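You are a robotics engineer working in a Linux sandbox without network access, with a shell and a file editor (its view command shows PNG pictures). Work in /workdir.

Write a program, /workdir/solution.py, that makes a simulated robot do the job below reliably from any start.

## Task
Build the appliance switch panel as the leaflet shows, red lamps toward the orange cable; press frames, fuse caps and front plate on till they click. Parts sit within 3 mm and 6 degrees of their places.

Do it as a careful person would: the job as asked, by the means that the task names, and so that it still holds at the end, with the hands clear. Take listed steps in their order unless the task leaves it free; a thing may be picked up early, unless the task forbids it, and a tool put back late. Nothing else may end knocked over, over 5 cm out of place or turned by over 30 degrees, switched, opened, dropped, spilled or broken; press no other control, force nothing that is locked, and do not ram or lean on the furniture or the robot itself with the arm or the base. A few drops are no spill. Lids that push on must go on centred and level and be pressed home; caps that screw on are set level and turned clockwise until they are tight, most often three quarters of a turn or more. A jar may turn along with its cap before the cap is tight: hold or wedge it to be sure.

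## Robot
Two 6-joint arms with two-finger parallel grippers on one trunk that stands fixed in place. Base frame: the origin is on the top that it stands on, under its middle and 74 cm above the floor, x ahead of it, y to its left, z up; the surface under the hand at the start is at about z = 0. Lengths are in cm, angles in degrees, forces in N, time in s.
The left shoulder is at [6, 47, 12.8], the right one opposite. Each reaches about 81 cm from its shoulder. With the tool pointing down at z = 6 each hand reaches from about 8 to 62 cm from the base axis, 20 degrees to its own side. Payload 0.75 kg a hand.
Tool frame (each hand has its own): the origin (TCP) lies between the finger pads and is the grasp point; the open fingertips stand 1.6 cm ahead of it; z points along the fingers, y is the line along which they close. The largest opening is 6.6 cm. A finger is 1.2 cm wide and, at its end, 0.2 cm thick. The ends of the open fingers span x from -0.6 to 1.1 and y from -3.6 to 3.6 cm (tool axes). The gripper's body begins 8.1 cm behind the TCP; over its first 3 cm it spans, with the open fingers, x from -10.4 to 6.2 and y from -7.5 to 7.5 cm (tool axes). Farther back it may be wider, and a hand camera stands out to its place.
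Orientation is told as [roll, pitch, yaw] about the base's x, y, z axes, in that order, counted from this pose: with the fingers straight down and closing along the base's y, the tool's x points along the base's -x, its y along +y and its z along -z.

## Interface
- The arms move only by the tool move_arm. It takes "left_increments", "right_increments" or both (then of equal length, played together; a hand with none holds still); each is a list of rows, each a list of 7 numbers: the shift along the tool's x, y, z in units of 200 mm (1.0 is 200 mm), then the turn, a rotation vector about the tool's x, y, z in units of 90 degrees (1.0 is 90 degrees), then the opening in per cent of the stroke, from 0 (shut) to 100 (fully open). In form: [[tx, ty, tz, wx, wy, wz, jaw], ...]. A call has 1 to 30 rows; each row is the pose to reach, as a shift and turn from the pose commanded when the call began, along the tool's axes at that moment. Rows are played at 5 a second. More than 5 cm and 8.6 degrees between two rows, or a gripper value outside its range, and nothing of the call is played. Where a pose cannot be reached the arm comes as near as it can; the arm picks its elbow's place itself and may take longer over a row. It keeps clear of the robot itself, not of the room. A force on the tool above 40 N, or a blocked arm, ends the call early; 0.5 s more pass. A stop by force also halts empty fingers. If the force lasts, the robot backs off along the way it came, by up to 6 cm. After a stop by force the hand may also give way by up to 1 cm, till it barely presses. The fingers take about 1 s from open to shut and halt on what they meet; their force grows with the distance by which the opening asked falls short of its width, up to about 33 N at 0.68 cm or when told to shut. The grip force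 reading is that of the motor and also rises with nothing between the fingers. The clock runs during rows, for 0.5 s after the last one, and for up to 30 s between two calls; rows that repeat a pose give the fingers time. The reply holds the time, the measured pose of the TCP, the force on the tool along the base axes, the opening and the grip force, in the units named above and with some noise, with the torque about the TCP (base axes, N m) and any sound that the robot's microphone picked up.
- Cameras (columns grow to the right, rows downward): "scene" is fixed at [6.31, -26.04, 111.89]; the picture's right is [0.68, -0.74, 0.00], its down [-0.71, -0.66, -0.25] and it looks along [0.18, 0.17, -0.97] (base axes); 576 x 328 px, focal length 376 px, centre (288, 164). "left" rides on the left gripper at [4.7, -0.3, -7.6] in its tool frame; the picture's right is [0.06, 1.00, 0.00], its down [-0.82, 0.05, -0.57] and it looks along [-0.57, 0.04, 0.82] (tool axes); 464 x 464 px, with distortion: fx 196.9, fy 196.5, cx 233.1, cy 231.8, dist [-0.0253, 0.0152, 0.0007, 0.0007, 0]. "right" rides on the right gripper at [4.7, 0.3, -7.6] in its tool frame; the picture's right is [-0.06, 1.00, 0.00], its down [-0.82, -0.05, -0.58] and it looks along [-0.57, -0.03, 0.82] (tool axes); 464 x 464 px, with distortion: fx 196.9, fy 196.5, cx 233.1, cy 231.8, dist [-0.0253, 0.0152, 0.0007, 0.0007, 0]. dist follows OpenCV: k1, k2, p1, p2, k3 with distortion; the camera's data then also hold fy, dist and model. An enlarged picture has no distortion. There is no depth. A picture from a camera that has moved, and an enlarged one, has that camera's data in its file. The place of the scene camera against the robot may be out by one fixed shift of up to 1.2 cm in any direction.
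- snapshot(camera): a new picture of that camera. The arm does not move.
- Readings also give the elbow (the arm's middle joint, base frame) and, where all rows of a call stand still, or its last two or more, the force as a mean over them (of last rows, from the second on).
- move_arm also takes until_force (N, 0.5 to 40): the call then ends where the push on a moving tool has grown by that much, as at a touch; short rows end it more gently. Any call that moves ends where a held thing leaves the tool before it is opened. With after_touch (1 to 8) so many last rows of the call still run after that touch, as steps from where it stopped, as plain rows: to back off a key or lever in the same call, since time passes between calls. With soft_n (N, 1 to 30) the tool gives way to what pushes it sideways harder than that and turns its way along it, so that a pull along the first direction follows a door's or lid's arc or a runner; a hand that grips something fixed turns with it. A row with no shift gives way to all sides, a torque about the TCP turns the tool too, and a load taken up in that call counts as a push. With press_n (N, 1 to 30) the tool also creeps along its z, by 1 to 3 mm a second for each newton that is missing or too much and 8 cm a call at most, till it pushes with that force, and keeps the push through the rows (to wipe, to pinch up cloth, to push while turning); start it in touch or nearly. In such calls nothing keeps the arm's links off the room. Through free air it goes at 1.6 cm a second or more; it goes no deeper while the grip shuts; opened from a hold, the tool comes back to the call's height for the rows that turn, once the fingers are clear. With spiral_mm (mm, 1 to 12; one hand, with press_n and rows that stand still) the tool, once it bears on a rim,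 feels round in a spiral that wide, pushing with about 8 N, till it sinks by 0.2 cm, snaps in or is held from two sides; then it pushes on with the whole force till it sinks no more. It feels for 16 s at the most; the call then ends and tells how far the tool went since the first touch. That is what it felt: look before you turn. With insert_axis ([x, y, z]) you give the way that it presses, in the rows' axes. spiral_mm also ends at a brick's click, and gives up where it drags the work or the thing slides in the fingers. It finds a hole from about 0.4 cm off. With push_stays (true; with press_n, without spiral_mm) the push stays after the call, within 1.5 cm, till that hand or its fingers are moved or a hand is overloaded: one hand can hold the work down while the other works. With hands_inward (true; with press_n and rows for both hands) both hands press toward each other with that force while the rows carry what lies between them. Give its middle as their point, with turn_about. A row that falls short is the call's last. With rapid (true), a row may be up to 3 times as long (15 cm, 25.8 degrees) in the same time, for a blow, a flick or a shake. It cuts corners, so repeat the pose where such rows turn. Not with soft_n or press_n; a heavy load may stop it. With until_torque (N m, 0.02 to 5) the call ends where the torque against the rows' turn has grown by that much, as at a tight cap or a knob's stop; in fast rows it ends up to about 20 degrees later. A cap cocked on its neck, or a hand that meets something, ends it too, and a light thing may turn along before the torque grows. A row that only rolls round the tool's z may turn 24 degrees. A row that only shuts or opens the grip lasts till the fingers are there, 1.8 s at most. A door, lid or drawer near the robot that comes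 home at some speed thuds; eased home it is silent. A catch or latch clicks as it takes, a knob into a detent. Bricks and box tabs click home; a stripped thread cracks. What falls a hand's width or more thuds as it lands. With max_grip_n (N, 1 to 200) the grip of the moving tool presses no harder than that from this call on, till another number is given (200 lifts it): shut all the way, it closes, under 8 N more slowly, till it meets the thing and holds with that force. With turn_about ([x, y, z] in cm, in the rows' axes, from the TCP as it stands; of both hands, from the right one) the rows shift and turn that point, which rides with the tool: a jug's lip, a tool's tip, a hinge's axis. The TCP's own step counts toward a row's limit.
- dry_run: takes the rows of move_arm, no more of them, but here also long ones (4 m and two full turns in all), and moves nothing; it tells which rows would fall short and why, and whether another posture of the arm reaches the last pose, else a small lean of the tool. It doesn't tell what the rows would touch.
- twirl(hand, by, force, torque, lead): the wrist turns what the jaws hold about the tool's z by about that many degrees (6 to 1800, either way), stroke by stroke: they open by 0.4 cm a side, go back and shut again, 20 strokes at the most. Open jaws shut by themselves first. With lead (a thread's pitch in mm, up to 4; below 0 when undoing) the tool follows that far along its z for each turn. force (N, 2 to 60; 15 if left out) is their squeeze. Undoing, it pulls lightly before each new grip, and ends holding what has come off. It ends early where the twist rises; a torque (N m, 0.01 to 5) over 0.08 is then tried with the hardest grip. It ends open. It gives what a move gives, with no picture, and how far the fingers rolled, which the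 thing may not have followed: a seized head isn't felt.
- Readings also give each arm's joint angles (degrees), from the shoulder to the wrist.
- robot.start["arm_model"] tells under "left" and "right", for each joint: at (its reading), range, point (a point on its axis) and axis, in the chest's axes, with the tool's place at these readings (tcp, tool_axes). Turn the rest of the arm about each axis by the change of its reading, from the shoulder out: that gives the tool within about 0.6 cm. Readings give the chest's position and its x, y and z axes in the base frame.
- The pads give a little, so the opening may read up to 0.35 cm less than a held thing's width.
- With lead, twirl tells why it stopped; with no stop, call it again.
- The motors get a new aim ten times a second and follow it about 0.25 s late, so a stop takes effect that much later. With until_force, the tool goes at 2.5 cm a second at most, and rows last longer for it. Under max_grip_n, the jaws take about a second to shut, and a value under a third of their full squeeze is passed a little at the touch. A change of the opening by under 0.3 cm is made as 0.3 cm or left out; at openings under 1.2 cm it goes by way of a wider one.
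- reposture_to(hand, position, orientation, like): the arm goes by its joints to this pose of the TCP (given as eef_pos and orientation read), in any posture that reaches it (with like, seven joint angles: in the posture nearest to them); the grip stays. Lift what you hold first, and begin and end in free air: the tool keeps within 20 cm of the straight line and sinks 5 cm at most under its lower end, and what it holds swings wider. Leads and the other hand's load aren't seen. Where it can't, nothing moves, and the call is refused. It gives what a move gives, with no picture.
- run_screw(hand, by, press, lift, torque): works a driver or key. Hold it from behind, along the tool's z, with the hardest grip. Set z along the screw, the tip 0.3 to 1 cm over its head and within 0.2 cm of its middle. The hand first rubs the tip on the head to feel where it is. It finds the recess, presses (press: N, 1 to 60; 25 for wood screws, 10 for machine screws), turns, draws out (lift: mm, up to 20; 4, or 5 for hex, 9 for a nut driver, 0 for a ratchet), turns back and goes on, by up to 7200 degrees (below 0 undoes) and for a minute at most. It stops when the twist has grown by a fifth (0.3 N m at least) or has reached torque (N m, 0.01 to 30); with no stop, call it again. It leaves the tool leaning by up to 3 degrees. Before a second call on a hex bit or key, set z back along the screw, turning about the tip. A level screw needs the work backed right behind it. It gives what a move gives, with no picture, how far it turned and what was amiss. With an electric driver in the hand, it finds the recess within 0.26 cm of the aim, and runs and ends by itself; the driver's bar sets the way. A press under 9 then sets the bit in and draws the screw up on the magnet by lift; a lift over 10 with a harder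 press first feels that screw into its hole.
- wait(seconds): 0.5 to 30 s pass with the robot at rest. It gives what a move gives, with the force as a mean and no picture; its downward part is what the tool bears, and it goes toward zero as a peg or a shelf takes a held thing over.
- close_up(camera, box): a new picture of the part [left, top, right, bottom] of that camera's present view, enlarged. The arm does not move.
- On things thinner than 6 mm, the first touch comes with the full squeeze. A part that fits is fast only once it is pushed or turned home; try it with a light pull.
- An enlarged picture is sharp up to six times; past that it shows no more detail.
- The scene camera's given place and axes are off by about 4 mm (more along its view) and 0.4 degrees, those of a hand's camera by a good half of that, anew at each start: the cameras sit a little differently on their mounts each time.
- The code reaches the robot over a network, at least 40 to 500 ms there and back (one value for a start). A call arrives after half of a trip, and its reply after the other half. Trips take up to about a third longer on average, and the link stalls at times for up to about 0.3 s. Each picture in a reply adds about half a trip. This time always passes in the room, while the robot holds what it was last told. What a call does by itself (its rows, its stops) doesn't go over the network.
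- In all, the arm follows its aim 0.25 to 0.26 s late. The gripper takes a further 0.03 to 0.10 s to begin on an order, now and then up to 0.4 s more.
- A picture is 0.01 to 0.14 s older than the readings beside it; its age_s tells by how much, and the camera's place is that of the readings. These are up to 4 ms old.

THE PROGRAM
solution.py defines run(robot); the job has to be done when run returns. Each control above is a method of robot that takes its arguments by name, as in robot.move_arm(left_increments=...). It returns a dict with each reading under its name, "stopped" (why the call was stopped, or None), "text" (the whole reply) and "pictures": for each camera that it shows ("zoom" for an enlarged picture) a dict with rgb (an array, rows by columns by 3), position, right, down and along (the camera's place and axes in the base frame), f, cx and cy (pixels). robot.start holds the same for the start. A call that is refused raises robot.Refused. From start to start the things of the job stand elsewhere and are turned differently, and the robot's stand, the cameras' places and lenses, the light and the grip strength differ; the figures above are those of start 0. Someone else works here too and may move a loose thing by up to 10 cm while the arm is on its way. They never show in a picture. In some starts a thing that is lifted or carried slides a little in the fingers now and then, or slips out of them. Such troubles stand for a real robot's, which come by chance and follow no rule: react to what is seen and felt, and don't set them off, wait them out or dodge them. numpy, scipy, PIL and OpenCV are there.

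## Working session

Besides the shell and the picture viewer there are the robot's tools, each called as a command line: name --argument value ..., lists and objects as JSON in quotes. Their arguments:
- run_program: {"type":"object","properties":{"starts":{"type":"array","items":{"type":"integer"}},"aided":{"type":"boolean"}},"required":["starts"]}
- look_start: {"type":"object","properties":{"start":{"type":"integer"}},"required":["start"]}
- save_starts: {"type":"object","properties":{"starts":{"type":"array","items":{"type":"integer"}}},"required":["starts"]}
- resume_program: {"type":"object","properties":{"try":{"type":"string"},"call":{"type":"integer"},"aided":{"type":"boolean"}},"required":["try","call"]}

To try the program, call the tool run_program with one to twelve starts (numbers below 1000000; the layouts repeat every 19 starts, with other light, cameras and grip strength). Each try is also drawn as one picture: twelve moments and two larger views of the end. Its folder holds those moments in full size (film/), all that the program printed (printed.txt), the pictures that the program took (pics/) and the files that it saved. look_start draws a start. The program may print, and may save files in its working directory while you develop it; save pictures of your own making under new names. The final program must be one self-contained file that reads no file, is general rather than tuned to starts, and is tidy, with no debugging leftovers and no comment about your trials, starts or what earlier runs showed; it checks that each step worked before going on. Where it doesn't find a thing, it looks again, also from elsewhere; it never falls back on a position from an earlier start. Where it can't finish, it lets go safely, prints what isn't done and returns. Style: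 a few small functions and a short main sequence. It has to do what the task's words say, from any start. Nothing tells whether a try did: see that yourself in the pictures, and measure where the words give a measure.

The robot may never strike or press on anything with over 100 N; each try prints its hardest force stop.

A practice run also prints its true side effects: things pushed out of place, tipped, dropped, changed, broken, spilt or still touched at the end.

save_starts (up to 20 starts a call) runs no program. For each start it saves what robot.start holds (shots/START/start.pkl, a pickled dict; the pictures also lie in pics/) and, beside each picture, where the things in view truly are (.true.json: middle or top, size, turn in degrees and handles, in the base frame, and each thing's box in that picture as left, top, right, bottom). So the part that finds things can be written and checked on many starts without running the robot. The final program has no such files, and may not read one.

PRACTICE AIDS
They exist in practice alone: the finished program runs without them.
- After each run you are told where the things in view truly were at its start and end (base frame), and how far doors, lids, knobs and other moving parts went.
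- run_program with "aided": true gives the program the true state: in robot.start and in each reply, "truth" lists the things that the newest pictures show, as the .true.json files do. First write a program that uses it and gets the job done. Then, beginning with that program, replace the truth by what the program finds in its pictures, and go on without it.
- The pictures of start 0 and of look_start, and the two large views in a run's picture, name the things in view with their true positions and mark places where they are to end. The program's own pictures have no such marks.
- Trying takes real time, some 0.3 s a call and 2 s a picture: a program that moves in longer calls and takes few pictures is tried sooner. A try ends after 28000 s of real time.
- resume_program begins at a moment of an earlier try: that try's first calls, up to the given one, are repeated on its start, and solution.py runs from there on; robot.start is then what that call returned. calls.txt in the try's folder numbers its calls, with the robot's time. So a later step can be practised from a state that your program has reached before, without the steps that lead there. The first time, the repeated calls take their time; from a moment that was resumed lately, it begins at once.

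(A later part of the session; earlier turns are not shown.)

```bash
cd /workdir && cat src/f_world.py
```

```text
# ---------------------------------------------------------------- what lies where

BOX_HEIGHT = 6.65
BENCH = [block((-60, 60), 160, (-9, -6.65), "any"), block((-14, 18), 88, (-6.65, -5.45), "wood"),
         Solid([(18.6 + x + 0.79 * z, y, z - 6.65) for x in (-1.2, 9) for y in (-22, 22) for z in (0, 28)], "any")]
GROUNDS = (0, 1, len(BENCH))  # the solids of a scene on which loose parts lie: table, board and the box's base
ON_BASE = [rod([(radius, 0), (radius, height)], "finger", x, y) for x, y, radius, height in
           ((0, 0, 6, 3), (0, 0, 3, 110), (6, 47, 11.3, 3), (6, 47, 8.8, 18), (6, -47, 11.3, 3), (6, -47, 8.8, 18))]
TILES = [(x, y * side) for side in (1, -1) for x, y in ((39, 39), (19, 39), (19, 13), (39, 13))]
FRINGE = [(x, y * side) for side in (1, -1) for x, y in ((29, 26), (10, 24), (30, 58), (47, 26), (26, 2))]
BOX_VIEWS = ((0, 0, 25), (-90, 20, 25), (0, 30, 25), (90, 10, 25), (0, 0, 16))
DOUBTS = np.r_[5, 5, .2, 10, np.tile([2, .7, .7, 3, 1.5, 4, .2, .2, .2, .25, .25, .25], 2)]


def levelled(pose):
    return shift(*pose[:2, 3], BOX_HEIGHT) @ turn(z=heading(pose))


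class Part:
    def __init__(self, kind, pose):
        self.kind, self.pose, self.seated, self.colour = kind, pose, False, None

    @property
    def middle(self):
        return apply(self.pose, self.kind.middle)


class World:
    """The two hands, the box and the parts that have been found."""

    def __init__(self, robot):
        self.hands = [Hand(robot, "left"), Hand(robot, "right")]
        self.box, self.parts, self.stands = Part(KINDS["box"], shift(33, 0, BOX_HEIGHT)), [], []
        self.bench, self.box_seen = self.box.pose, False
        self.busy, self.failures, self.hint = self.hands[0], [], None

    def panel(self):
        """The box and the parts that sit in it, as one shape."""
        return BOX + [solid for part in self.parts if part.seated
                      for solid in moved(part.kind.shape, inv(self.box.pose) @ part.pose)]

    def scene(self, but=()):
        return (placed(BENCH, self.bench) + placed(BOX, self.box.pose) + placed(ON_BASE, np.eye(4)) +
                [item for part in self.parts if part not in but for item in placed(part.kind.shape, part.pose)])

    def levels(self, picture):
        """A function that tells how high the bench or the panel is where a pixel shows it."""
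        eye, scene = picture.pose[:3, 3], self.scene([part for part in self.parts if not part.seated])
        def level(pixel):
            ray = picture.rays([pixel])
            return eye[2] + ray[0, 2] * min(cast(scene, eye, ray)[0][0], 200)
        return level

    def failed_at(self, kind, point):
        """The hands and grips with which a part at about this point could not be taken."""
        return [(hand, grip) for other, at, hand, grip in self.failures if other is kind and norm(at - point) < 1]

    def use(self, hand):
        """Parks the other hand, out of this one's way."""
        for other in self.hands:
            park = shift(28, 42 * other.side, 25) @ DOWN
            if other is not hand and norm(other.pose[:3, 3] - park[:3, 3]) > 4:
                self.busy = other
                other.travel(park, 22)
        self.busy = hand or self.busy
        return hand

    def nearest_hand(self, point):
        return min(self.hands, key=lambda hand: norm(hand.shoulder - point))

    def fit_box(self, hand, picture, guess):
        for reach in (3, 0.6):
            fit = Fit([picture], self.panel(), guess, hand.fingers(), (3, 3, 2, 5, 5, 5), reach)
            guess = fit.pose
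        return fit

    def confirm_box(self, hand, guess):
        """Looks down on a likely box, which counts as found if its edges fit and the orange cable is at its end."""
        hand.travel(hand.viewpoint(guess[:3, 3], 34), 22)
        picture = hand.look(guess[:3, 3], 18)
        guess = Spotter(picture, self.box.kind, 34).polish(guess)[1]
        fits = [self.fit_box(hand, picture, guess @ turn(z=yaw)) for yaw in (0, 90, 180, 270)]
        cables = [picture.most("orange", apply(fit.pose, CABLE), 0.6) for fit in fits]
        note("box", np.array([f.share for f in fits]), np.array(cables), picture=picture)
        fit, cable = max(zip(fits, cables), key=lambda pair: pair[0].share + pair[1])
        if fit.share > 0.45 and cable > 0.6:
            self.move_box(levelled(fit.pose))

    def find_box(self):
        self.box_seen = False
        for x, y in [(33, 0)] + TILES:
            hand = self.use(self.nearest_hand((x, y, 0)))
            hand.jaw = STROKE
            hand.travel(hand.viewpoint((x, y, 5), 38), 22)
            picture = hand.look((x, y, 5), 22)
            spotter = Spotter(picture, self.box.kind, norm(picture.pose[:3, 3] - (x, y, 5)))
            for _, pose in spotter.best(lambda pixel: BOX_HEIGHT - 5.45, lambda pixel: True, 4)[:1]:
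                if 15 < pose[0, 3] < 50 and abs(pose[1, 3]) < 55:
                    self.confirm_box(hand, pose)
            if self.box_seen:
                return
        raise Stuck("the switch box was not found")

    def calibrate(self):
        """Learns each arm's joint offsets, camera mount and colour cast from views of the box and of the fingers."""
        start, sights = self.box.pose, []
        for hand in self.hands:
            self.use(hand)
            seen = 0
            for yaw, lean, distance in BOX_VIEWS + BOX_VIEWS:
                hand.jaw = STROKE if distance > 20 else 4
                hand.travel(hand.viewpoint(self.box.pose[:3, 3], distance, yaw, lean), 18 if seen > 2 else 22)
                picture = hand.look(self.box.pose[:3, 3], 11 if seen else 14)
                guess = self.box.pose if seen else Spotter(picture, self.box.kind, distance).polish(self.box.pose)[1]
                fit = self.fit_box(hand, picture, guess)
                note("calibrate", hand.name, yaw, lean, distance, round(fit.share, 2))
                if fit.share > 0.6:
                    sights.append((hand, hand.joints, inv(picture.pose) @ fit.pose))
                    rim = np.median(picture.colours(picture.project(apply(fit.pose, RIM))), 0)
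                    seen += 1
                    hand.white = picture.white * (rim / rim.mean()) ** (1 / seen)
                    note("white", hand.white, rim)
                if distance < 20:
                    picture = hand.look(hand.pose[:3, 3], 4)
                    fit = Fit([picture], fingers(hand.opening), hand.pose, (), (.3,) * 6, 0.5)
                    note("fingers", round(fit.share, 2), untwist(inv(hand.pose) @ fit.pose))
                    sights += [(hand, None, inv(picture.pose) @ fit.pose @ shift(x=.06))] * int(fit.share > 0.65)
                self.adjust(start, sights)
                if seen >= len(BOX_VIEWS):
                    break
            if seen < 3:
                raise Stuck("the box could not be measured")

    def adjust(self, start, sights):
        def misses(values):
            self.box.pose = self.bench = start @ shift(*values[:3]) @ turn(z=values[3])
            for hand, own in zip(self.hands, values[4:].reshape(2, 12)):
                hand.offsets, hand.mount = own[:6], hand.nominal @ twist(own[6:])
            return np.concatenate([values / DOUBTS] + [
                untwist(hand.mount @ seen) / (.04, .04, .05, .5, .5, .5) if joints is None else
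                untwist(inv(self.box.pose) @ hand.pose_at(joints) @ hand.mount @ seen) / (.03, .03, .04, .12, .12, .08)
                for hand, joints, seen in sights])
        misses(least_squares(misses, np.zeros(28), loss="soft_l1", f_scale=2, x_scale=DOUBTS, xtol=1e-4).x)

    def track_box(self, hand, loose=()):
        """Measures the box with the parts in it anew: it stands loose, and the arm's errors change with its posture."""
        shape, others = self.panel(), hand.fingers() + hand.carried()
        others += [item for part in loose for item in placed(part.kind.shape, part.pose)]
        pictures, guess = [], levelled(self.box.pose)
        for radius, reach in ((8, 0.6), (16, 1.5)):
            pictures.insert(0, hand.look(apply(hand.pose, (0, 0, 4)), radius))
            near, far = (Fit(pictures, shape, guess, others, (.5, .5, .15, .15, .15, 1.5), r) for r in (0, reach))
            fit = far if far.share > near.share + 0.02 else near
            if fit.share > 0.45 and fit.count > 600:
                break
        note("panel", [round(f.share, 2) for f in (near, far)], fit.count, untwist(inv(self.box.pose) @ fit.pose), picture=pictures[0], items=[("box", fit.pose)] + [(p.kind.name, fit.pose @ inv(self.box.pose) @ p.pose) for p in self.parts if p.seated], fingers=(hand.opening, hand.pose))
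        self.box_seen = False
        if fit.share > (0.24 if hand.load and hand.load.part.kind.name == "plate" else 0.35):
            self.move_box(fit.pose)

    def move_box(self, pose):
        change, self.box_seen = pose @ inv(self.box.pose), True
        for part in [part for part in self.parts if part.seated] + [self.box]:
            part.pose = change @ part.pose

    def recognise(self, hand, kind, guess, but=(), margin=1.0):
        """Looks closely for a part near a guess; returns its pose and how well it agrees with the picture."""
        middle = apply(guess, kind.middle)
        picture = hand.look(middle, 1.3 * kind.radius + margin)
        spotter = Spotter(picture, kind, norm(middle - picture.pose[:3, 3]))
        near = picture.project(middle), spotter.size * (0.6 + margin / kind.radius)
        options = [(0, guess), spotter.polish(guess)] + spotter.best(
            self.levels(picture), lambda pixel: norm(pixel - near[0]) < near[1], 4)[:2]
        others, results = self.scene(but) + hand.fingers(), []
        for _, pose in options:
            upright = kind.period == 1 and pose[2, 2] > 0.9
            spread = (.6, .6, .15, 1, 1, .1) if upright else (.6, .6, .6, 6, 6, 6)
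            fit = Fit([picture], kind.shape, pose, others, spread, 0.15 * kind.radius)
            paints = max(spotter.score(fit.pose), (fit.share - 0.1) * kind.large)
            results.append(((paints + fit.share) / 2 - max(0.45 - fit.share, 0), fit.pose))
        quality, pose = max(results, key=lambda result: result[0] + 0.08 * (result is results[0]))
        pose = kind.rested(picture, pose, others)
        note("recognise", kind.name, apply(pose, kind.middle), round(angle(pose[:3, 2], (0, 0, 1))), round(heading(pose)), f"{quality:.2f} {quality:.2f}", picture=picture, guess=guess, found=pose, kind=kind.name, fingers=(hand.opening, hand.pose))
        return kind.nearest(pose, guess), quality, picture

    def inspect(self, part):
        """Measures a part from close by and from two sides, as is needed when it leans on something; returns how
        well it was seen."""
        hand, centre, pictures = self.use(self.nearest_hand(part.middle)), shift(*part.middle), []
        hand.jaw, radius = STROKE, part.kind.radius
        for yaw, lean in ((0, 0), (-60 * hand.side, 28)):
            hand.travel(hand.viewpoint(part.middle, 16 + 2 * radius, yaw, lean))
            pictures.insert(0, hand.look(part.middle, 1.3 * radius + 1))
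        guesses = [shift(z=z) @ centre @ turn(x, y) @ inv(centre) @ part.pose
                   for z in (0, 0.8) for x in (-12, 0, 12) for y in (-12, 0, 12)]
        others = self.scene([part]) + hand.fingers()
        fits = [Fit(pictures, part.kind.shape, guess, others, (1, 1, 1, 12, 12, 12), 0.2 * radius) for guess in guesses]
        fit = max(fits, key=lambda fit: fit.share)
        note("inspect", part.middle, part.pose[:3, 2], apply(fit.pose, part.kind.middle), fit.pose[:3, 2], np.array([fit.share for fit in fits]), picture=pictures[0], found=fit.pose, guess=part.pose, kind=part.kind.name)
        note("inspect2", picture=pictures[1], found=fit.pose, guess=part.pose, kind=part.kind.name)
        part.pose = fit.pose
        return fit.share

    def taken(self, kind, point):
        """Whether a known part is at a point, so that no part of this kind can be."""
        def inside(part):
            low, high = part.kind.corners.min(0) - (0.3, 0.3, 3), part.kind.corners.max(0) + 0.3
            local = apply(inv(part.pose), point)
            twin = part.kind is kind and norm(point - part.middle) < 0.7 * kind.radius
            return twin or np.all((local > low) & (local < high))
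        return any(inside(part) for part in self.parts)

    def missing(self):
        families = [part.kind.family for part in self.parts]
        return [kind for kind in KINDS.values() if families.count(kind.family) < KIT.get(kind.family, 0)]

    def worth_a_look(self, kind, point):
        """Whether a missing part of this kind could be at a point, within reach."""
        return (kind in self.missing() and 0 < point[0] < 58 and abs(point[1]) < 68 and
                not self.taken(kind, point) and len(self.failed_at(kind, point)) < 3)

    def scan(self, hand, point, radius, sure):
        """Adds the missing parts that the hand sees, with more than some sureness, within a radius of a point."""
        picture = hand.look(point, radius)
        eye = picture.pose[:3, 3]
        note("scan", point, picture=picture, fingers=(hand.opening, hand.pose))
        for kind in self.missing():
            scene, tried = self.scene() + hand.fingers(), []

            def free(pixel):
                return cast(scene, eye, picture.rays([pixel]))[1][0] in GROUNDS

            for score, guess in Spotter(picture, kind, norm(eye - point)).best(self.levels(picture), free, 10):
                middle = apply(guess, kind.middle)
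                if (score < sure - 0.08 or not self.worth_a_look(kind, middle) or
                        any(norm(middle - other) < 0.7 * kind.radius for other in tried)):
                    continue
                tried.append(middle)
                pose, quality, _ = self.recognise(hand, kind, guess)
                if quality > sure and not self.taken(kind, apply(pose, kind.middle)):
                    self.parts.append(Part(kind, pose))
                    self.stands += [(pose[:2, 3], kind.radius + 1)] * (kind.stand > 0)

    def phantom(self, hand, picture, part):
        """Whether a picture belies a part near the box: it shows the edges that the part would hide, or a twin."""
        bare, hidden = (Fit([picture], self.panel(), self.box.pose, hand + cover, (.3, .3, .1, .1, .1, 1), 0.4)
                        for cover in ([], placed(part.kind.shape, part.pose)))
        note("      phantom", part.middle, bare.share, bare.count, hidden.share, hidden.count, (bare.share * bare.count - hidden.share * hidden.count) / (bare.count - hidden.count + 30))
        return (bare.share * bare.count - hidden.share * hidden.count > 0.35 * (bare.count - hidden.count + 30) or
                any(other.kind is part.kind and norm(other.middle - part.middle) < 1.5 for other in self.parts))

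    def scan_panel(self, sure):
        """Adds the missing parts that have fallen onto the box or lean on it."""
        hand, middle = self.use(self.nearest_hand(self.box.middle)), self.box.pose[:3, 3]
        hand.jaw = STROKE
        hand.travel(hand.viewpoint(middle, 34), 22)
        picture, own = hand.look(middle, 20), hand.fingers()
        note("scan panel", picture=picture, fingers=(hand.opening, hand.pose))
        for kind in self.missing():
            spotter = Spotter(picture, SLANTED.get(kind.name, kind), 34)
            found = [guess for rise in (-3, 1)
                     for guess in spotter.best(lambda pixel: middle[2] + rise, lambda pixel: True, 10)]
            parts = [Part(kind, pose) for score, pose in sorted(found, key=lambda guess: -guess[0]) if score > sure - 0.15]
            note("   found", [(round(float(s), 2), apply(p, kind.middle).round(1).tolist()) for s, p in sorted(found, key=lambda guess: -guess[0])[:5]])
            for part in [p for p in parts if norm(p.middle - middle) < 15 and not self.phantom(own, picture, p)][:3]:
                if self.inspect(part) > sure - 0.1 and not self.phantom(own, picture, part):
                    self.parts.append(part)
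                    break

    def survey(self, sure=0.6):
        """Looks at one place after another until no part is missing."""
        places = TILES + FRINGE
        if self.hint is not None:
            places = [self.hint] + sorted(places, key=lambda place: norm(place - self.hint))
            if self.missing() and norm(self.hint - self.box.pose[:2, 3]) < 18:
                self.scan_panel(sure)
        for x, y in places:
            if not self.missing():
                break
            hand = self.use(self.nearest_hand((x, y, 0)))
            hand.jaw = STROKE
            hand.travel(hand.viewpoint((x, y, 2), 38), 22)
            self.scan(hand, np.array((x, y, 2)), 16.5, sure)

    def lose(self, part, near):
        """Gives up the place of a part; it will be looked for near a point first."""
        self.parts.remove(part)
        self.hint = near[:2]


KIT = {"plate": 1, "frame": 2, "blue switch": 1, "green switch": 1, "yellow switch": 1, "fuse module": 4,
       "black switch": 1, "cap": 4, "fuse": 4}
```

```bash
cd /workdir && cat src/i_job.py src/j_main.py
```

```text
# ---------------------------------------------------------------- handling the parts

class Load:
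    """A part between the fingers, its pose in the tool's frame, and where it was taken from."""

    def __init__(self, world, hand, part, grip):
        x, _, z = apply(inv(hand.pose) @ part.pose @ grip.pose, TIP) - TIP
        self.hand, self.part, self.grip, self.pose = hand, part, grip, shift(x, 0, z) @ inv(grip.pose)
        self.world, self.origin, self.origin_kind = world, part.pose, part.kind
        self.measure(fresh=True)
        part.kind = KINDS[part.kind.family]

    def measure(self, fresh=False):
        """Sees where the part is in the fingers. One picture cannot tell how far off a small part is, so its height
        is trusted while it still stands where it was gripped, and later it is taken to slide down or to swing."""
        hand, kind, pose = self.hand, self.part.kind, self.hand.pose @ self.pose
        picture = hand.look(apply(pose, kind.middle), max(1.1 * kind.radius + 0.4, 2.5))
        pads = hand.pose @ shift(*TIP) @ turn(y=np.degrees(np.arctan2(-hand.pose[2, 0], -hand.pose[2, 2])))
        shape, small, thin = moved(kind.shape, inv(pads) @ pose), kind.period == 1, kind.family == "fuse"
        others = hand.fingers() + (self.world.scene([self.part]) if kind.name in MODULES and not fresh else [])

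        def fitted(play, swing, reaches, starts=(0,)):
            return max((Fit([picture], shape, pads @ turn(y=start), others, (*play, .4, swing, .4), reach,
                            3 if thin else 5) for start in starts for reach in reaches), key=lambda fit: fit.share)

        if fresh:
            fit = fitted((.05, .05, .005), 0.3, [0]) if thin else fitted((.15, .05, .005), 0.1, [0.3])
        elif thin:
            fit = fitted((.005, .05, .15), 5, [0.4], (0, -8, 8))
        else:
            fit = fitted((.005, .05, .3), 1 if kind.large else 0.1, [0, 0.8])
        firm = fit
        if kind.large or not fresh:
            starts = (0,) if fit.share > (0.5 if thin else 0.33) else (0, -15, 15, -30, 30, -45, 45)
            loose = fitted((.005, .05, .3) if small else (.6, .1, .6), 8, [0.8], starts)
            plain = kind.large or thin or abs(untwist(inv(pads) @ loose.pose)[4]) > 7
            fit = loose if plain and loose.share > fit.share + (0.25 if kind.name == "cap" else 0.15) else fit
        self.pose = inv(hand.pose) @ fit.pose @ inv(pads) @ pose
        note("held", round(firm.share, 2), untwist(inv(pads) @ firm.pose), round(fit.share, 2), untwist(inv(pads) @ fit.pose), "LOOSE" * (fit is not firm), picture=picture, found=hand.pose @ self.pose, kind=kind.name, fingers=(hand.opening, hand.pose), before=pose)

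    def tool_for(self, pose, height=0.0):
        return shift(z=height) @ pose @ inv(self.pose)

    def above(self, pose):
        return (self.hand.pose @ self.pose)[2, 3] - pose[2, 3]


def fuse_colour(picture, part):
    """Red or brown, by the hue of the fuse's body on the side toward the camera."""
    toward = apply(inv(part.pose), picture.pose[:3, 3])[:2]
    spots = [(*0.3 * toward / norm(toward), z) for z in np.linspace(1.4, 1.85, 7)]
    red, green, _ = np.median(picture.colours(picture.project(apply(part.pose, spots)), 2.0), 0) + 0.03
    note("colour", red / green)
    return "red" if red > 2.6 * green else "brown"


def look_again(world, hand, part, margin, least):
    """Looks for a part within a margin of its place, and gives that place up if too little of it is seen there."""
    pose, quality, picture = world.recognise(hand, part.kind, part.pose, [part], margin)
    if quality < least:
        world.lose(part, part.middle)
        raise Mishap("it is not where it was seen")
    return pose, quality, picture


def approach(world, hand, part, grip, seat):
    """Puts the open fingers round a part, looking twice on the way; says whether the plan for it still holds."""
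    hand.jaw = grip.opening
    hand.travel(grip.round(part, 5))
    pose, _, picture = look_again(world, hand, part, 1.0, 0.45)
    change, part.pose = untwist(inv(part.pose) @ pose), pose
    if seat.colour:
        part.colour = fuse_colour(picture, part)
    if norm(change[:3]) > 1.5 or norm(change[3:]) > 12 or not seat.fits(part):
        return False
    hand.settle(grip.round(part, 1.6), within=0.2)
    pose, quality, _ = look_again(world, hand, part, 0.3, 0.1)
    if quality > 0.5:
        change, part.pose = untwist(inv(part.pose) @ pose), pose
        if norm(change[:3]) > 0.6:
            raise Mishap("it has moved")
    hand.settle(grip.round(part))
    if norm(hand.miss(grip.round(part))) > 0.5:
        note("miss", hand.miss(grip.round(part)))
        raise Mishap("the fingers do not get round it")
    return True


def nudge(hand, part, grip):
    """Draws a part from aside to the middle of the fingers, and leaves it there to be gripped straight."""
    hand.set_jaw(0)
    hand.set_jaw(grip.width + 1.4)
    part.pose = grip.round(part) @ inv(grip.pose)
    hand.rise(4)


def lift(world, hand, part, grip):
    hand.set_jaw(0)
    note("shut", hand.opening, hand.miss(part.pose @ grip.pose))
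    if abs(hand.opening - grip.width + 0.1) > 0.35:
        hand.set_jaw(grip.opening)
        raise Mishap("the fingers did not close on it")
    hand.load = Load(world, hand, part, grip)
    hand.rise(3)
    hand.load.measure()


def let_go(hand, play):
    load, hand.load = hand.load, None
    load.part.pose = hand.pose @ load.pose
    hand.set_jaw(load.grip.width + play)
    hand.rise(4)


def set_down(hand, pose):
    load = hand.load
    hand.travel(load.tool_for(pose, 2.5))
    load.measure()
    hand.settle(load.tool_for(pose, 1.5), load.pose[:3, 3], 0.15)
    hand.follow(hand.line(load.tool_for(pose, -0.15)))
    let_go(hand, 1.2)
    load.part.pose = pose


def aim_at(world, hand, target, height, within):
    """Brings the held part to a height over its seat, after a new look at both."""
    load = hand.load
    load.measure()
    world.track_box(hand)
    if not world.box_seen:
        raise Mishap("the box is not where it was")
    pose = world.box.pose @ target
    hand.settle(load.tool_for(pose, height), load.pose[:3, 3], within, 6)
    note("over", untwist(inv(pose) @ hand.pose @ load.pose), force(hand))
    return pose


def lower(world, hand, seat, target):
    """Aims the held part and lowers it a little way into its seat, and all the way if it has not caught there."""
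    load, within = hand.load, 0.06 if seat.kind.period == 1 else 0.08
    pose, foot = aim_at(world, hand, target, seat.entry + 0.3, within), load.pose[:3, 3]
    hand.follow([hand.trim(load.tool_for(pose, seat.entry - 0.6), foot, FINE_JOINTS)])
    note("peck", hand.miss(load.tool_for(pose), foot), force(hand))
    if load.above(pose) < seat.entry - 0.3:
        hand.follow(hand.line(load.tool_for(pose, seat.drop - 0.15)))
        note("down", hand.miss(load.tool_for(pose), foot), force(hand))
    return pose


def draw_out(hand, seat, pose):
    hand.rise(seat.entry + 1.2 - hand.load.above(pose))
    hand.renew_aim()


def enter(world, hand, seat, target):
    """Lowers the held part into its seat, feeling for the way in if it catches. As that may swing a fuse in the
    fingers, a fuse is first lifted and aimed anew a few times."""
    load, thin = hand.load, seat.kind.name == "fuse"
    for feel in [False] * 4 * thin + [True] * 3:
        pose = lower(world, hand, seat, target)
        caught = feel and load.above(pose) > seat.drop + 0.33
        if caught:
            hand.feel_in(0.25 if thin else 0.4)
            note("felt", hand.miss(load.tool_for(pose), load.pose[:3, 3]), force(hand))
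            world.track_box(hand)
        if caught or thin:
            load.measure()
        off = untwist(inv(world.box.pose @ target) @ hand.pose @ load.pose)
        note("seen", off)
        if hand.clicked or (off[2] < seat.drop + (0.6 if thin else 0.4) and norm(off[:2]) < 0.45 and
                            norm(off[3:5]) < 12):
            return
        draw_out(hand, seat, pose)
    raise Mishap("it does not go in")


def clip(world, hand, seat, target):
    """Lowers a cap over its fuse, anew while it catches on the holder's rim, and presses it as hard as the grip
    bears: a cap that falls into its seat may spring off, and one that is forced on the rim jams."""
    load = hand.load
    for bearable in (0, 0, 0, 0.25, 0.35, 0.5):
        pose = lower(world, hand, seat, target)
        if load.above(pose) < 0.16:
            hand.press(load.pose[:3, 3], 15)
            note("clip", hand.clicked, force(hand))
            return
        if hand.clicked or load.above(pose) < bearable:
            return
        draw_out(hand, seat, pose)
    raise Mishap("it does not go in")


def cover(world, hand, seat, target):
    """Lowers the plate over the caps, as far as the fingers in its windows allow."""
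    aim_at(world, hand, target, seat.entry + 0.3, 0.08)
    pose, load = aim_at(world, hand, target, seat.drop + 0.3, 0.06), hand.load
    hand.settle(load.tool_for(pose, seat.drop), load.pose[:3, 3], 0.06)
    note("cover", untwist(inv(pose) @ hand.pose @ load.pose), force(hand))


def locate(world, hand, part, target):
    """Looks for a part at its seat and round it; returns how well it was seen and how far it is from the seat."""
    world.track_box(hand, [part])
    pose, others = world.box.pose @ target, world.scene([part]) + hand.fingers()
    picture = hand.look(apply(pose, part.kind.middle), 1.1 * part.kind.radius + 0.8)
    home, away = (Fit([picture], part.kind.shape, pose, others, spread, reach)
                  for spread, reach in (((.1, .1, .1, 1.5, 1.5, 1.5), 0.2), ((.6, .6, .8, 6, 6, 6), 1.5)))
    fit = away if away.share > home.share + 0.08 else home
    part.pose = fit.pose
    note("seated", part.kind.name, home.share, untwist(inv(pose) @ home.pose), away.share, untwist(inv(pose) @ away.pose), "AWAY" * (fit is away), picture=picture, found=fit.pose, kind=part.kind.name, fingers=(hand.opening, hand.pose))
    note("   truth", apply(pose, part.kind.middle), truth(hand, apply(pose, part.kind.middle), 2))
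    off = untwist(inv(pose) @ fit.pose)
    return fit.share, norm(off[:2]) < 0.35 and off[2] < 0.5 and norm(off[3:5]) < 6


def lies_in(world, hand, part, target):
    """Whether a part lies in its seat; where the first look leaves doubt, it is looked at from elsewhere."""
    share, near = locate(world, hand, part, target)
    for yaw in (0, -60 * hand.side):
        if near and share > (0.25 if part.kind.name == "frame" else 0.45):
            return True
        hand.travel(hand.viewpoint(part.middle, 20, yaw, 20))
        share, near = locate(world, hand, part, target)
    if share < 0.4:
        world.lose(part, part.middle)
    return near and share >= 0.4


def press_home(hand, seat, pose, grip):
    """Presses on the middle of a part with the lowest corner of the fingertips."""
    tilt = grip.tilt or -6
    corner = np.array([0.819 if tilt < 0 else -0.256, 0, 1.6])
    tool = pose @ shift(z=seat.kind.corners[:, 2].max()) @ turn(z=grip.yaw) @ turn(y=tilt) @ DOWN @ shift(*-corner)
    hand.set_jaw(seat.spread)
    if norm(hand.miss(tool, corner)[:2]) > 2.5:
        hand.travel(shift(z=3) @ tool)
    hand.settle(shift(z=0.6) @ tool, corner)
    hand.follow([hand.trim(tool, corner, FINE_JOINTS)])
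    note("touch", hand.miss(tool, corner), force(hand))
    hand.press(corner, 42)
    note("click", hand.clicked, hand.miss(tool, corner))
    hand.rise(4)


def install(world, hand, seat, target):
    """Carries the held part to its seat, puts it in, and presses it home if it has to click."""
    part, grip, hand.clicked = hand.load.part, hand.load.grip, False
    hand.travel(hand.load.tool_for(world.box.pose @ target, seat.entry + 1.2))
    {"plate": cover, "cap": clip}.get(seat.kind.name, enter)(world, hand, seat, target)
    let_go(hand, 0.3 if seat.drop > 1 else 0.7)
    hand.renew_aim()
    for _ in range(4):
        if seat.spread is not None and hand.clicked:
            world.track_box(hand, [part])
            break
        if not lies_in(world, hand, part, target):
            raise Mishap("it does not lie in its seat")
        if seat.spread is None:
            break
        press_home(hand, seat, world.box.pose @ target, grip)
    else:
        raise Mishap("it does not click")
    part.pose, part.seated = world.box.pose @ target, True


def free_hand(world):
    """Lifts the busy hand clear after a mishap and puts back what it still holds."""
    hand, load = world.busy, world.busy.load
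    if load and hand.empty():
        hand.load = None
        world.lose(load.part, hand.pose[:3, 3])
    hand.rise(3)
    hand.renew_aim()
    if hand.load:
        set_down(hand, load.origin)
        load.part.kind = load.origin_kind


def choose(world, seat):
    """The nearest part for a seat that a hand can take, and the move to make with it."""
    for sure in (None, 0.52, 0.45):
        if sure:
            world.failures.clear()
            world.survey(sure)
            for part in world.parts:
                part.colour = None
                if seat.fits(part) and part.kind.name in MODULES:
                    world.inspect(part)
        for part in sorted(filter(seat.fits, world.parts), key=lambda part: norm(part.middle - world.box.middle)):
            if move := Planner(world, part).best(seat):
                return part, move
    raise Stuck("no part for it could be found and reached")


def carry(world, seat):
    """Makes one move with a part for a seat; says whether the seat is filled by it."""
    part, move = choose(world, seat)
    hand = world.use(move.hand)
    note("PLAN", seat.name, part.middle, move.hand.name, move.grip.tilt, move.grip.width, move.grip.aside, move.cost, move.final, move.target[:3, 3])
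    world.failures.append((part.kind, part.middle, hand, move.grip))
    ready = approach(world, hand, part, move.grip, seat)
    if ready and move.grip.aside:
        nudge(hand, part, move.grip)
    elif ready:
        lift(world, hand, part, move.grip)
        if move.final:
            install(world, hand, seat, move.target)
        else:
            set_down(hand, move.target)
    world.failures.pop()
    return part.seated


def fill(world, seat):
    """Brings a fitting part to a seat, and starts afresh after each mishap."""
    troubled = False
    for _ in range(14):
        try:
            if troubled:
                free_hand(world)
                if not world.box_seen:
                    world.find_box()
                world.survey()
                troubled = False
            if carry(world, seat):
                return
        except Mishap as mishap:
            note("MISHAP", mishap)
            troubled = True
    raise Stuck("it failed too often")


SWITCHES, FUSES = ("blue", "green", "black", "yellow"), ("brown", "red", "brown", "red")
LEAFLET = ([Seat("frame", (x, 0, 0), 0.92, spread=4.7) for x in (3, -3)] +
           [Seat(colour + " switch", (3, y, -1.55), 2.15) for colour, y in zip(SWITCHES, SLOTS)] +
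           [Seat("fuse module", (-3, y, -1.55), 2.15) for y in SLOTS] +
           [Seat("fuse", (-3, y, 0.9), 1.63, 0.2, colour=colour) for colour, y in zip(FUSES, SLOTS)] +
           [Seat("cap", (-3, y, 2.08), 1.35, spread=0) for y in SLOTS] +
           [Seat("plate", (0, 0, 0), 2.8, 1.5, spread=0)])
# ---------------------------------------------------------------- the job

def get_ready(world):
    """Finds the box, learns the arms' errors on it, and finds the parts."""
    for _ in range(3):
        try:
            world.find_box()
            world.calibrate()
            return world.survey()
        except Mishap:
            free_hand(world)
    raise Stuck("the arms cannot move freely")


def run(robot):
    world, seats = World(robot), list(LEAFLET)
    try:
        get_ready(world)
        while seats:
            fill(world, seats[0])
            seats.pop(0)
        print("The panel is built.")
    except (Stuck, Mishap, robot.Refused) as trouble:
        print(f"Stopped because {trouble}. Not done:", "; ".join(seat.name for seat in seats))
        with suppress(Mishap, robot.Refused):
            free_hand(world)
    with suppress(Mishap, robot.Refused):
        world.use(None)
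```

```bash
cd /workdir && cat src/g_grips.py src/h_plan.py src/e_spot.py
```

```text
# ---------------------------------------------------------------- where the gripper fits

FINGER_DOTS = np.array([(x, y, 1.6 - back) for back in (0, .3, .6, 1, 1.4, 1.9, 2.5, 3.2, 4.1, 5.5, 7.5)
                        for x in np.linspace(-.3 - .33 * back, .85 + .2 * back, 4)
                        for y in (.02 * back, .2 + .42 * back)])
BODY_DOTS = np.array([(x, y, -8.1) for x in np.linspace(-10.4, 6.2, 10) for y in np.linspace(-7.5, 7.5, 9)] +
                     [(x, y, z) for x in (-10.4, 0, 6.2) for y in (-7.5, 0, 7.5) for z in (-11, -16)] +
                     [(x, y, -7) for x in (3.5, 6.2) for y in (-1.5, 1.5)])


class Grip:
    """A way to hold a part: the tool's pose in the part's frame, and the width between the fingers. The fingertips
    stay above the grip's point, or else reach some depth beyond it. To keep off an obstacle, the tool may come at
    the part from somewhat aside, opened wider."""

    def __init__(self, point, yaw, tilt, width, cost=0.0, aside=0.0, depth=0.0):
        lift = 0 if depth else 0.55 * abs(np.sin(np.radians(tilt)))
        self.pose = shift(*point) @ shift(z=lift) @ turn(z=yaw) @ turn(y=tilt) @ DOWN @ shift(*(0, 0, depth) - TIP)
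        self.yaw, self.tilt, self.width, self.cost, self.aside = yaw, tilt, width, cost, aside
        self.way, self.opening = (yaw, width, aside), min(width + 1.4 + 2 * abs(aside), STROKE)

    def round(self, part, back=0.0):
        """The tool's pose with the open fingers round a part, or some way back from there."""
        return part.pose @ self.pose @ shift(y=self.aside, z=-back)


def grips(spots, yaws, width, tilts, cost=0.0):
    return [Grip(spot, yaw, tilt, width, cost + (tilt / 20) ** 2) for spot in spots for yaw in yaws
            for tilt in range(tilts[0], tilts[1] + 1, 6)]


ALONG, ACROSS, ROUND = (-90, 90), (0, 180), range(0, 360, 15)
MODULES = [name for name in KINDS if name.endswith(("switch", "module"))]
MODULE_GRIPS = grips([(0, 0, 2.62)], ALONG, 3.17, (-54, 54)) + grips([(0, 0, 2.62)], ACROSS, 2.0, (-54, 54), 1)
ASIDE_GRIPS = [Grip((0, 0, 2.62), grip.yaw, grip.tilt, grip.width, grip.cost, aside)
               for grip in MODULE_GRIPS for aside in (-1, 1)]
RAILS = [(x, y) for x in (-2.455, 2.455) for y in (-1.27, 1.27)]
FRAME_GRIPS = [grip for z, cost in ((-.2, 0), (.15, 3)) for grip in grips([(0, 0, z)], ALONG, 5.7, (-36, 36), cost) +
               grips([(x, y, z) for x, y in RAILS], ALONG, .79, (-30, 30), cost + 1.5)]
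# The plate is held through two windows, with the lower corners of the fingertips between the blocks that it lies on.
PLATE_GRIPS = [Grip((0, -np.copysign(0.95 + 0.011 * abs(tilt), yaw * tilt), .75), yaw, tilt, 2.6, (tilt / 20) ** 2)
               for yaw in ALONG for tilt in range(-36, 37, 6)]
GRIPS = {"frame": FRAME_GRIPS,
         "plate": PLATE_GRIPS,
         "cap": grips([(0, 0, .6)], ROUND, 1.56, (-54, 0)),
         "fuse": grips([(0, 0, 1.75)], ROUND, .6, (-54, 0)),
         **dict.fromkeys(MODULES, MODULE_GRIPS)}
# A fallen module is held deep and near its centre of weight: best by the flange, and with the camera on top.
DEEP_GRIPS = [Grip((0, 0, z), yaw, tilt, width, cost + 4 * (tilt > 0), depth=0.4)
              for z, widths, least, cost in ((2.285, (5.0, 2.47), 0, 0), (1.1, (3.95, 2.16), 60, 6))
              for yaws, width in zip((ALONG, ACROSS), widths) for yaw in yaws
              for tilt in range(-174, 180, 6) if abs(tilt) >= least]
RIGHTING_GRIPS = [grip for grip in DEEP_GRIPS if abs(grip.tilt) <= 54]


class Room:
    """Measures how clear of a scene the gripper is."""

    def __init__(self, scene):
        planes = [solid.planes @ inv(pose) for solid, pose in scene]
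        self.starts = np.cumsum([0] + [len(p) for p in planes[:-1]])
        self.planes = np.concatenate(planes).astype(np.float32)

    def depth(self, points):
        """About how far each point is outside the scene."""
        heights = self.planes[:, :3] @ np.float32(points).T + self.planes[:, 3:]
        return np.maximum.reduceat(heights, self.starts).min(0)

    def gap(self, pose, opening):
        """What is left of the gripper's clearance after a margin that grows toward the wrist."""
        side = FINGER_DOTS + (0, opening / 2, 0)
        dots = np.r_[side, side * (1, -1, 1), BODY_DOTS]
        return (self.depth(apply(pose, dots)) - 0.07 * (1.6 - dots[:, 2])).min()
# ---------------------------------------------------------------- choosing how to move a part

SPOTS = [(x, y) for x in (13, 24, 28, 32, 36, 40, 44) for y in range(-44, 45, 4)]
RING = np.array([(r * np.cos(a), r * np.sin(a), 0) for r in (0.3, 0.65, 1) for a in np.arange(16) * np.pi / 8])
RELAY_COST = 3.0


class Seat:
    """A place in the box. On its way down a part first meets something at the height entry above it, and it is
    let go at the height drop. If it has to click, spread tells how far apart the fingers are that press it."""

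    def __init__(self, family, place, entry, drop=0.0, spread=None, colour=None):
        self.kind, self.pose, self.colour = KINDS[family], shift(*place), colour
        self.entry, self.drop, self.spread = entry, drop, spread
        self.name = f"{colour or ''} {family} at x {place[0]}, y {place[1]} in the box".strip()

    def fits(self, part):
        return not part.seated and part.kind.family == self.kind.family and part.colour in (None, self.colour)


class Move:
    """One pick and place. Its target is in the box's frame if it is the seat, else in the base frame."""

    def __init__(self, cost, hand, grip, target, final):
        self.cost, self.hand, self.grip, self.target, self.final = cost, hand, grip, target, final


class Planner:
    """Finds the easiest way of a part to its seat, if need be by way of a free spot where it is gripped anew."""

    def __init__(self, world, part):
        self.world, self.part, self.kind = world, part, part.kind
        self.room, self.known = Room(world.scene([part])), {}
        sunk = -Room(placed(BENCH[:2], world.bench)).depth(apply(part.pose, part.kind.corners)).min()
        self.pose = shift(z=max(sunk, 0)) @ part.pose
        self.failed = [(hand, grip.way) for hand, grip in world.failed_at(part.kind, part.middle)]

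    def strain(self, hand, grip, pose, play, aside=0.0):
        """The cost of a grip on the part at a pose, with the fingers some play wider; infinite if it cannot be had."""
        tool, opening = pose @ grip.pose @ shift(y=aside), min(grip.width + play + 2 * abs(aside), STROKE)
        key = hand.name, opening, np.rint(20 * tool).astype(int).tobytes()
            left = min(hand.room(p) for p in (tool, shift(z=4) @ tool, tool @ shift(z=-4)))
            gap = self.room.gap(tool, opening) if left > 3 else 0
            self.known[key] = 10 / left + 0.05 / gap if gap > 0.05 else np.inf

    def picks(self, grips):
        """The grips that can be had where the part lies, with their costs. A way of gripping that has failed here
        costs more, and after two failures it is given up."""
        options = [(self.strain(hand, grip, self.pose, 1.2, grip.aside), hand, grip)
                   for hand in self.world.hands for grip in grips if self.failed.count((hand, grip.way)) < 2]
        return [(cost + grip.cost / 4 + 2 * self.failed.count((hand, grip.way)), hand, grip)
                for cost, hand, grip in options if cost < np.inf]

    def insertions(self, seat):
        box, play = shift(z=seat.drop) @ self.world.box.pose, 0.1 if seat.drop > 1 else 0.5
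        moves = [Move(grip.cost + self.strain(hand, grip, box @ target, play), hand, grip, target, True)
                 for hand in self.world.hands for grip in GRIPS[self.kind.family]
                 for target in seat.kind.alike(seat.pose, 15)]
        return sorted((move for move in moves if move.cost < np.inf), key=lambda move: move.cost)

    def free_spots(self):
        """Level places on the board or the table with nothing on them."""
        ring, table = RING * (self.kind.radius + 0.8), self.world.bench[2, 3] - BOX_HEIGHT
        for x, y in SPOTS:
            for level in (table, table + 1.2):
                if (self.room.depth(ring + (x, y, level + 0.7)).min() > 0.5 and
                        self.room.depth(ring + (x, y, level - 0.3)).max() < 0 and
                        all(norm(at - (x, y)) > radius + self.kind.radius for at, radius in self.world.stands)):
                    yield shift(x, y, level)

    def relays(self, picks, rests, onward):
        """Moves that set the part down elsewhere in one of some rests, with the cost of the onward moves from there."""
        picks = sorted(picks, key=lambda pick: pick[0])[:24]
        ways = [(0.02 * (norm(spot[:3, 3] - self.part.middle) + norm(spot[:3, 3] - self.world.box.middle)), spot)
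                for spot in self.free_spots()]
        good = 0
        for way, spot in sorted(ways, key=lambda item: item[0]):
            if good > 30 or not picks:
                return
            for pose in [spot @ turn(z=yaw) @ rest for yaw in range(0, 360, 30) for rest in rests]:
                cost, hand, grip = min(((cost + self.strain(hand, grip, pose, 1.2), hand, grip)
                                        for cost, hand, grip in picks), key=lambda pick: pick[0])
                if cost < np.inf:
                    later = min([move.cost + self.strain(move.hand, move.grip, pose, 1.2) for move in onward] + [40])
                    good += later < 40
                    yield Move(RELAY_COST + cost + way + later, hand, grip, pose, False)

    def rightings(self, insertions):
        """Moves that stand a fallen module up, or else turn it where it lies so that it can be stood up."""
        slanted = [Move(grip.cost / 4, hand, grip, None, False) for hand in self.world.hands
                   for grip in RIGHTING_GRIPS if abs(grip.tilt) == 42]
        return (list(self.relays(self.picks(RIGHTING_GRIPS), UPRIGHT, insertions)) or
                list(self.relays(self.picks(DEEP_GRIPS), self.kind.rests[1:], slanted)))

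    def carries(self, insertions):
        """Moves with the grips that suit the seat: straight into it, or to a spot where a better one can be had."""
        family, picks = self.kind.family, self.picks(GRIPS[self.kind.family])
        costs = {(hand, grip): cost for cost, hand, grip in picks}
        moves = [Move(move.cost + costs[move.hand, move.grip], move.hand, move.grip, move.target, True)
                 for move in insertions if (move.hand, move.grip) in costs]
        if family != "fuse" and min([move.cost for move in moves] + [np.inf]) > insertions[0].cost + RELAY_COST + 1:
            moves += self.relays(picks, UPRIGHT, insertions[:6])
        if family in MODULES and (self.failed or not moves):
            moves += self.relays(self.picks(ASIDE_GRIPS), UPRIGHT, insertions[:6])
        return moves

    def best(self, seat):
        insertions, fallen = self.insertions(seat), self.kind.name in MODULES and self.part.pose[2, 2] < 0.7
        moves = insertions and (fallen and self.rightings(insertions[:6]) or self.carries(insertions))
        return min(moves, key=lambda move: move.cost, default=None)
# ---------------------------------------------------------------- spotting parts by their paints

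class Kind:
    """A sort of part: its shape, the paint to look for, the ways it can lie and the turns that leave it alike."""

    def __init__(self, name, shape, keys, rests, period=360, stand=0.0, foils=()):
        self.name, self.shape, self.keys, self.period = name, shape, keys, period
        self.family, self.stand = name.replace("racked ", ""), stand
        self.corners = np.concatenate([solid.points for solid in shape])
        self.middle = (self.corners.min(0) + self.corners.max(0)) / 2
        self.radius = norm(self.corners - self.middle, axis=1).max()
        self.rests = [shift(z=stand - apply(rest, self.corners)[:, 2].min()) @ rest for rest in rests]
        self.large = self.radius > 5
        self.paints = sorted(({solid.paint for solid in shape} | set(foils)) - {"brass"})
        self.stencils = {}

    def alike(self, pose, step=None):
        """The poses in which the part looks the same."""
        return [pose @ turn(z=yaw) for yaw in range(0, 360, max(self.period, step or 1))]

    def nearest(self, pose, to):
        """Of the poses that look the same, the one nearest to another."""
        return pose @ turn(z=self.period * round(heading(inv(pose) @ to) / self.period))

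    def rested(self, picture, pose, others):
        """A pose that is nearly one of the ways to lie is fitted again as exactly that: pictures tell tilt poorly."""
        up = max((pose[:3, :3] @ rest[2, :3] for rest in self.rests), key=lambda up: up[2])
        if up[2] < 0.99 or self.period == 1:
            return pose
        middle = shift(*apply(pose, self.middle))
        level = turn(*np.degrees(np.cross(up, (0, 0, 1)))) @ inv(middle) @ pose
        return Fit([picture], moved(self.shape, level), middle, others, (.3, .3, .3, .05, .05, 3), 0.4).pose @ level

    def stencil(self, pose, eye):
        """Points on and around the part as seen from about there, with a column for each paint."""
        toward = apply(inv(pose), eye) - self.middle
        key = tuple(np.rint(4 * toward / norm(toward)))
        if key not in self.stencils:
            back = np.array(key) / norm(key)
            across = np.linalg.svd([back])[2][1:]
            eye, ticks = self.middle + 10 * self.radius * back, np.linspace(-1.3, 1.3, 35) * self.radius
            rays = self.middle - eye + np.stack(np.meshgrid(ticks, ticks), -1).reshape(-1, 2) @ across
            depth, which, _ = cast(placed(self.shape, np.eye(4)), eye, rays)
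            away, nearest = distance_transform_edt(which.reshape(35, 35) < 0, return_indices=True)
            points = eye + rays * depth.reshape(35, 35)[tuple(nearest)].reshape(-1, 1)
            paints = np.array([solid.paint for solid in self.shape] + [""])[which]
            keep = away.ravel() < 3.7
            self.stencils[key] = points[keep], (paints[keep, None] == self.paints).astype(np.float32)
        return self.stencils[key]


class Spotter:
    """Compares stencils of one kind of part with a picture in which such a part is about so far away."""

    def __init__(self, picture, kind, distance):
        self.picture, self.kind, self.eye = picture, kind, picture.pose[:3, 3]
        self.size = kind.radius * picture.f / distance
        self.zoom = min(1.0, 28 / self.size)
        self.maps = np.dstack([cv2.resize(picture.paint(name), None, fx=self.zoom, fy=self.zoom,
                                          interpolation=cv2.INTER_AREA) for name in kind.paints])
        self.weights = np.array([WEIGHTS.get(name, 1.0) for name in kind.paints], np.float32)

    def agreement(self, pixels, marks):
        """The correlation between a stencil's paints and those seen at each of some sets of pixels."""
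        height, width, _ = self.maps.shape
        at = (pixels * self.zoom).astype(int)
        seen = self.maps[np.clip(at[..., 1], 0, height - 1), np.clip(at[..., 0], 0, width - 1)] * self.weights
        seen, marks = seen - seen.mean(-2, keepdims=True), (marks - marks.mean(0)) * self.weights
        power = (marks ** 2).sum() + 1e-6
        return (seen * marks).sum((-1, -2)) / np.sqrt(power * ((seen ** 2).sum((-1, -2)) + 0.03 * power))

    def score(self, pose):
        points, marks = self.kind.stencil(pose, self.eye)
        return self.agreement(self.picture.project(apply(pose, points)), marks)

    def leads(self):
        """Pixels worth a try, each with the paint that it would be the middle of."""
        found, size = [], self.size * self.zoom
        for key in self.kind.keys:
            paint = self.maps[..., self.kind.paints.index(key)]
            if self.kind.large:
                near = cv2.blur(paint, (int(1.5 * size),) * 2)[::int(0.6 * size), ::int(0.6 * size)]
                found += [(key, at[::-1] * int(0.6 * size)) for at in np.argwhere((near > 0.12) & (near < 0.85))]
                continue
            width = size * (0.45 if len(self.kind.paints) == 1 else 0.15 if key == "red" else 0.3)
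            raised = cv2.GaussianBlur(paint, (0, 0), width) - cv2.GaussianBlur(paint, (0, 0), 2 * width)
            peaks = np.argwhere((raised == cv2.dilate(raised, np.ones((int(size / 2) | 1,) * 2))) & (raised > 0.04))
            found += [(key, at[::-1]) for at in peaks[np.argsort(-raised[tuple(peaks.T)])[:int(24 / self.kind.radius)]]]
        return [(key, (at + 0.5) / self.zoom) for key, at in found]

    def guesses(self, key, pixel, level):
        """The best score and pose of each way of lying, for a part with a paint centred near a pixel."""
        kind, picture, found = self.kind, self.picture, []
        ticks = np.linspace(-.25, .25, 6 if kind.large else 5) * self.size
        steps = np.stack(np.meshgrid(ticks, ticks), -1).reshape(-1, 2)
        foot, column = picture.on_level(pixel, level + 1), kind.paints.index(key)
        for rest in kind.rests:
            best = (0, None)
            for yaw in range(0, kind.period if rest[2, 2] > 0.9 else 360, 15):
                pose = shift(*foot[:2], level) @ turn(z=yaw) @ rest
                points, marks = kind.stencil(pose, self.eye)
                points = apply(pose, points)
                middle = np.average(points, 0, marks[:, column] + 1e-6)
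                pixels = picture.project(points[::2] + picture.on_level(pixel, middle[2]) - middle)
                scores = self.agreement(pixels + steps[:, None], marks[::2])
                if scores.max() > best[0]:
                    there = picture.on_level(pixel + steps[scores.argmax()], middle[2])
                    best = scores.max(), shift(*there - middle) @ pose
            found.append(best)
        return [guess for guess in found if guess[0] > 0.3]

    def polish(self, pose):
        """Climbs to the best score nearby; returns it with its pose."""
        ray = apply(pose, self.kind.middle) - self.eye
        stride, rise = 0.08 * self.kind.radius, 0.7 * self.kind.large
        tilt = 8 if len(self.kind.rests) > 2 else 0
        moves = np.array([(stride, 0, 0, 0, 0, 0), (0, stride, 0, 0, 0, 0), (*ray * rise / ray[2], 0, 0, 0),
                          (0, 0, 0, tilt, 0, 0), (0, 0, 0, 0, tilt, 0), (0, 0, 0, 0, 0, 6)])
        moves = np.r_[np.zeros((1, 6)), moves[moves.any(1)], -moves[moves.any(1)]]
        for scale in (1, 0.5, 0.25):
            points, marks = self.kind.stencil(pose, self.eye)
            nudges = np.array([twist(move * scale) for move in moves])
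            for _ in range(6):
                centre = shift(*apply(pose, self.kind.middle))
                poses = centre @ nudges @ inv(centre) @ pose
                pixels = self.picture.project(points @ poses[:, :3, :3].transpose(0, 2, 1) + poses[:, None, :3, 3])
                scores = self.agreement(pixels, marks) - 0.002 * moves.any(1)
                pose = poses[scores.argmax()]
                if scores.argmax() == 0:
                    break
        return scores.max(), pose

    def best(self, level_at, wanted, most):
        """Scores and poses of the likeliest parts, among the pixels that are wanted."""
        guesses = [guess for key, pixel in self.leads() if wanted(pixel)
                   for guess in self.guesses(key, pixel, level_at(pixel))]
        guesses.sort(key=lambda guess: -guess[0])
        return sorted((self.polish(pose) for _, pose in guesses[:most]), key=lambda guess: -guess[0])


WEIGHTS = dict(red=2.0, orange=1.5, blue=1.4, green=1.4, yellow=1.4, black=0.8)
UPRIGHT = [np.eye(4)]
TUMBLED = UPRIGHT + [turn(x=86), turn(x=-86), turn(y=76), turn(y=-76)]
KINDS = {kind.name: kind for kind in (
    Kind("box", BOX, ["white"], UPRIGHT),
    Kind("plate", PLATE, ["steel"], UPRIGHT, 180, 2),
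    Kind("frame", FRAME, ["grey"], UPRIGHT, 180, 0.8),
    *(Kind(paint + " switch", switch(paint), [paint], TUMBLED) for paint in ("blue", "green", "yellow")),
    Kind("black switch", switch("black"), ["black", "red"], TUMBLED, foils=("blue", "green", "yellow")),
    Kind("fuse module", HOLDER, ["white"], TUMBLED, 180),
    Kind("cap", CAP, ["black"], UPRIGHT, 1),
    Kind("racked fuse", RACKED_FUSE, ["steel"], UPRIGHT, 1, 1.2),
    Kind("fuse", FUSE, ["steel"], [turn(x=90)], 1))}
SLANTED = {name: Kind(name, KINDS[name].shape, KINDS[name].keys, UPRIGHT + [turn(x=30), turn(y=30)], 180)
           for name in ("plate", "frame")}
```

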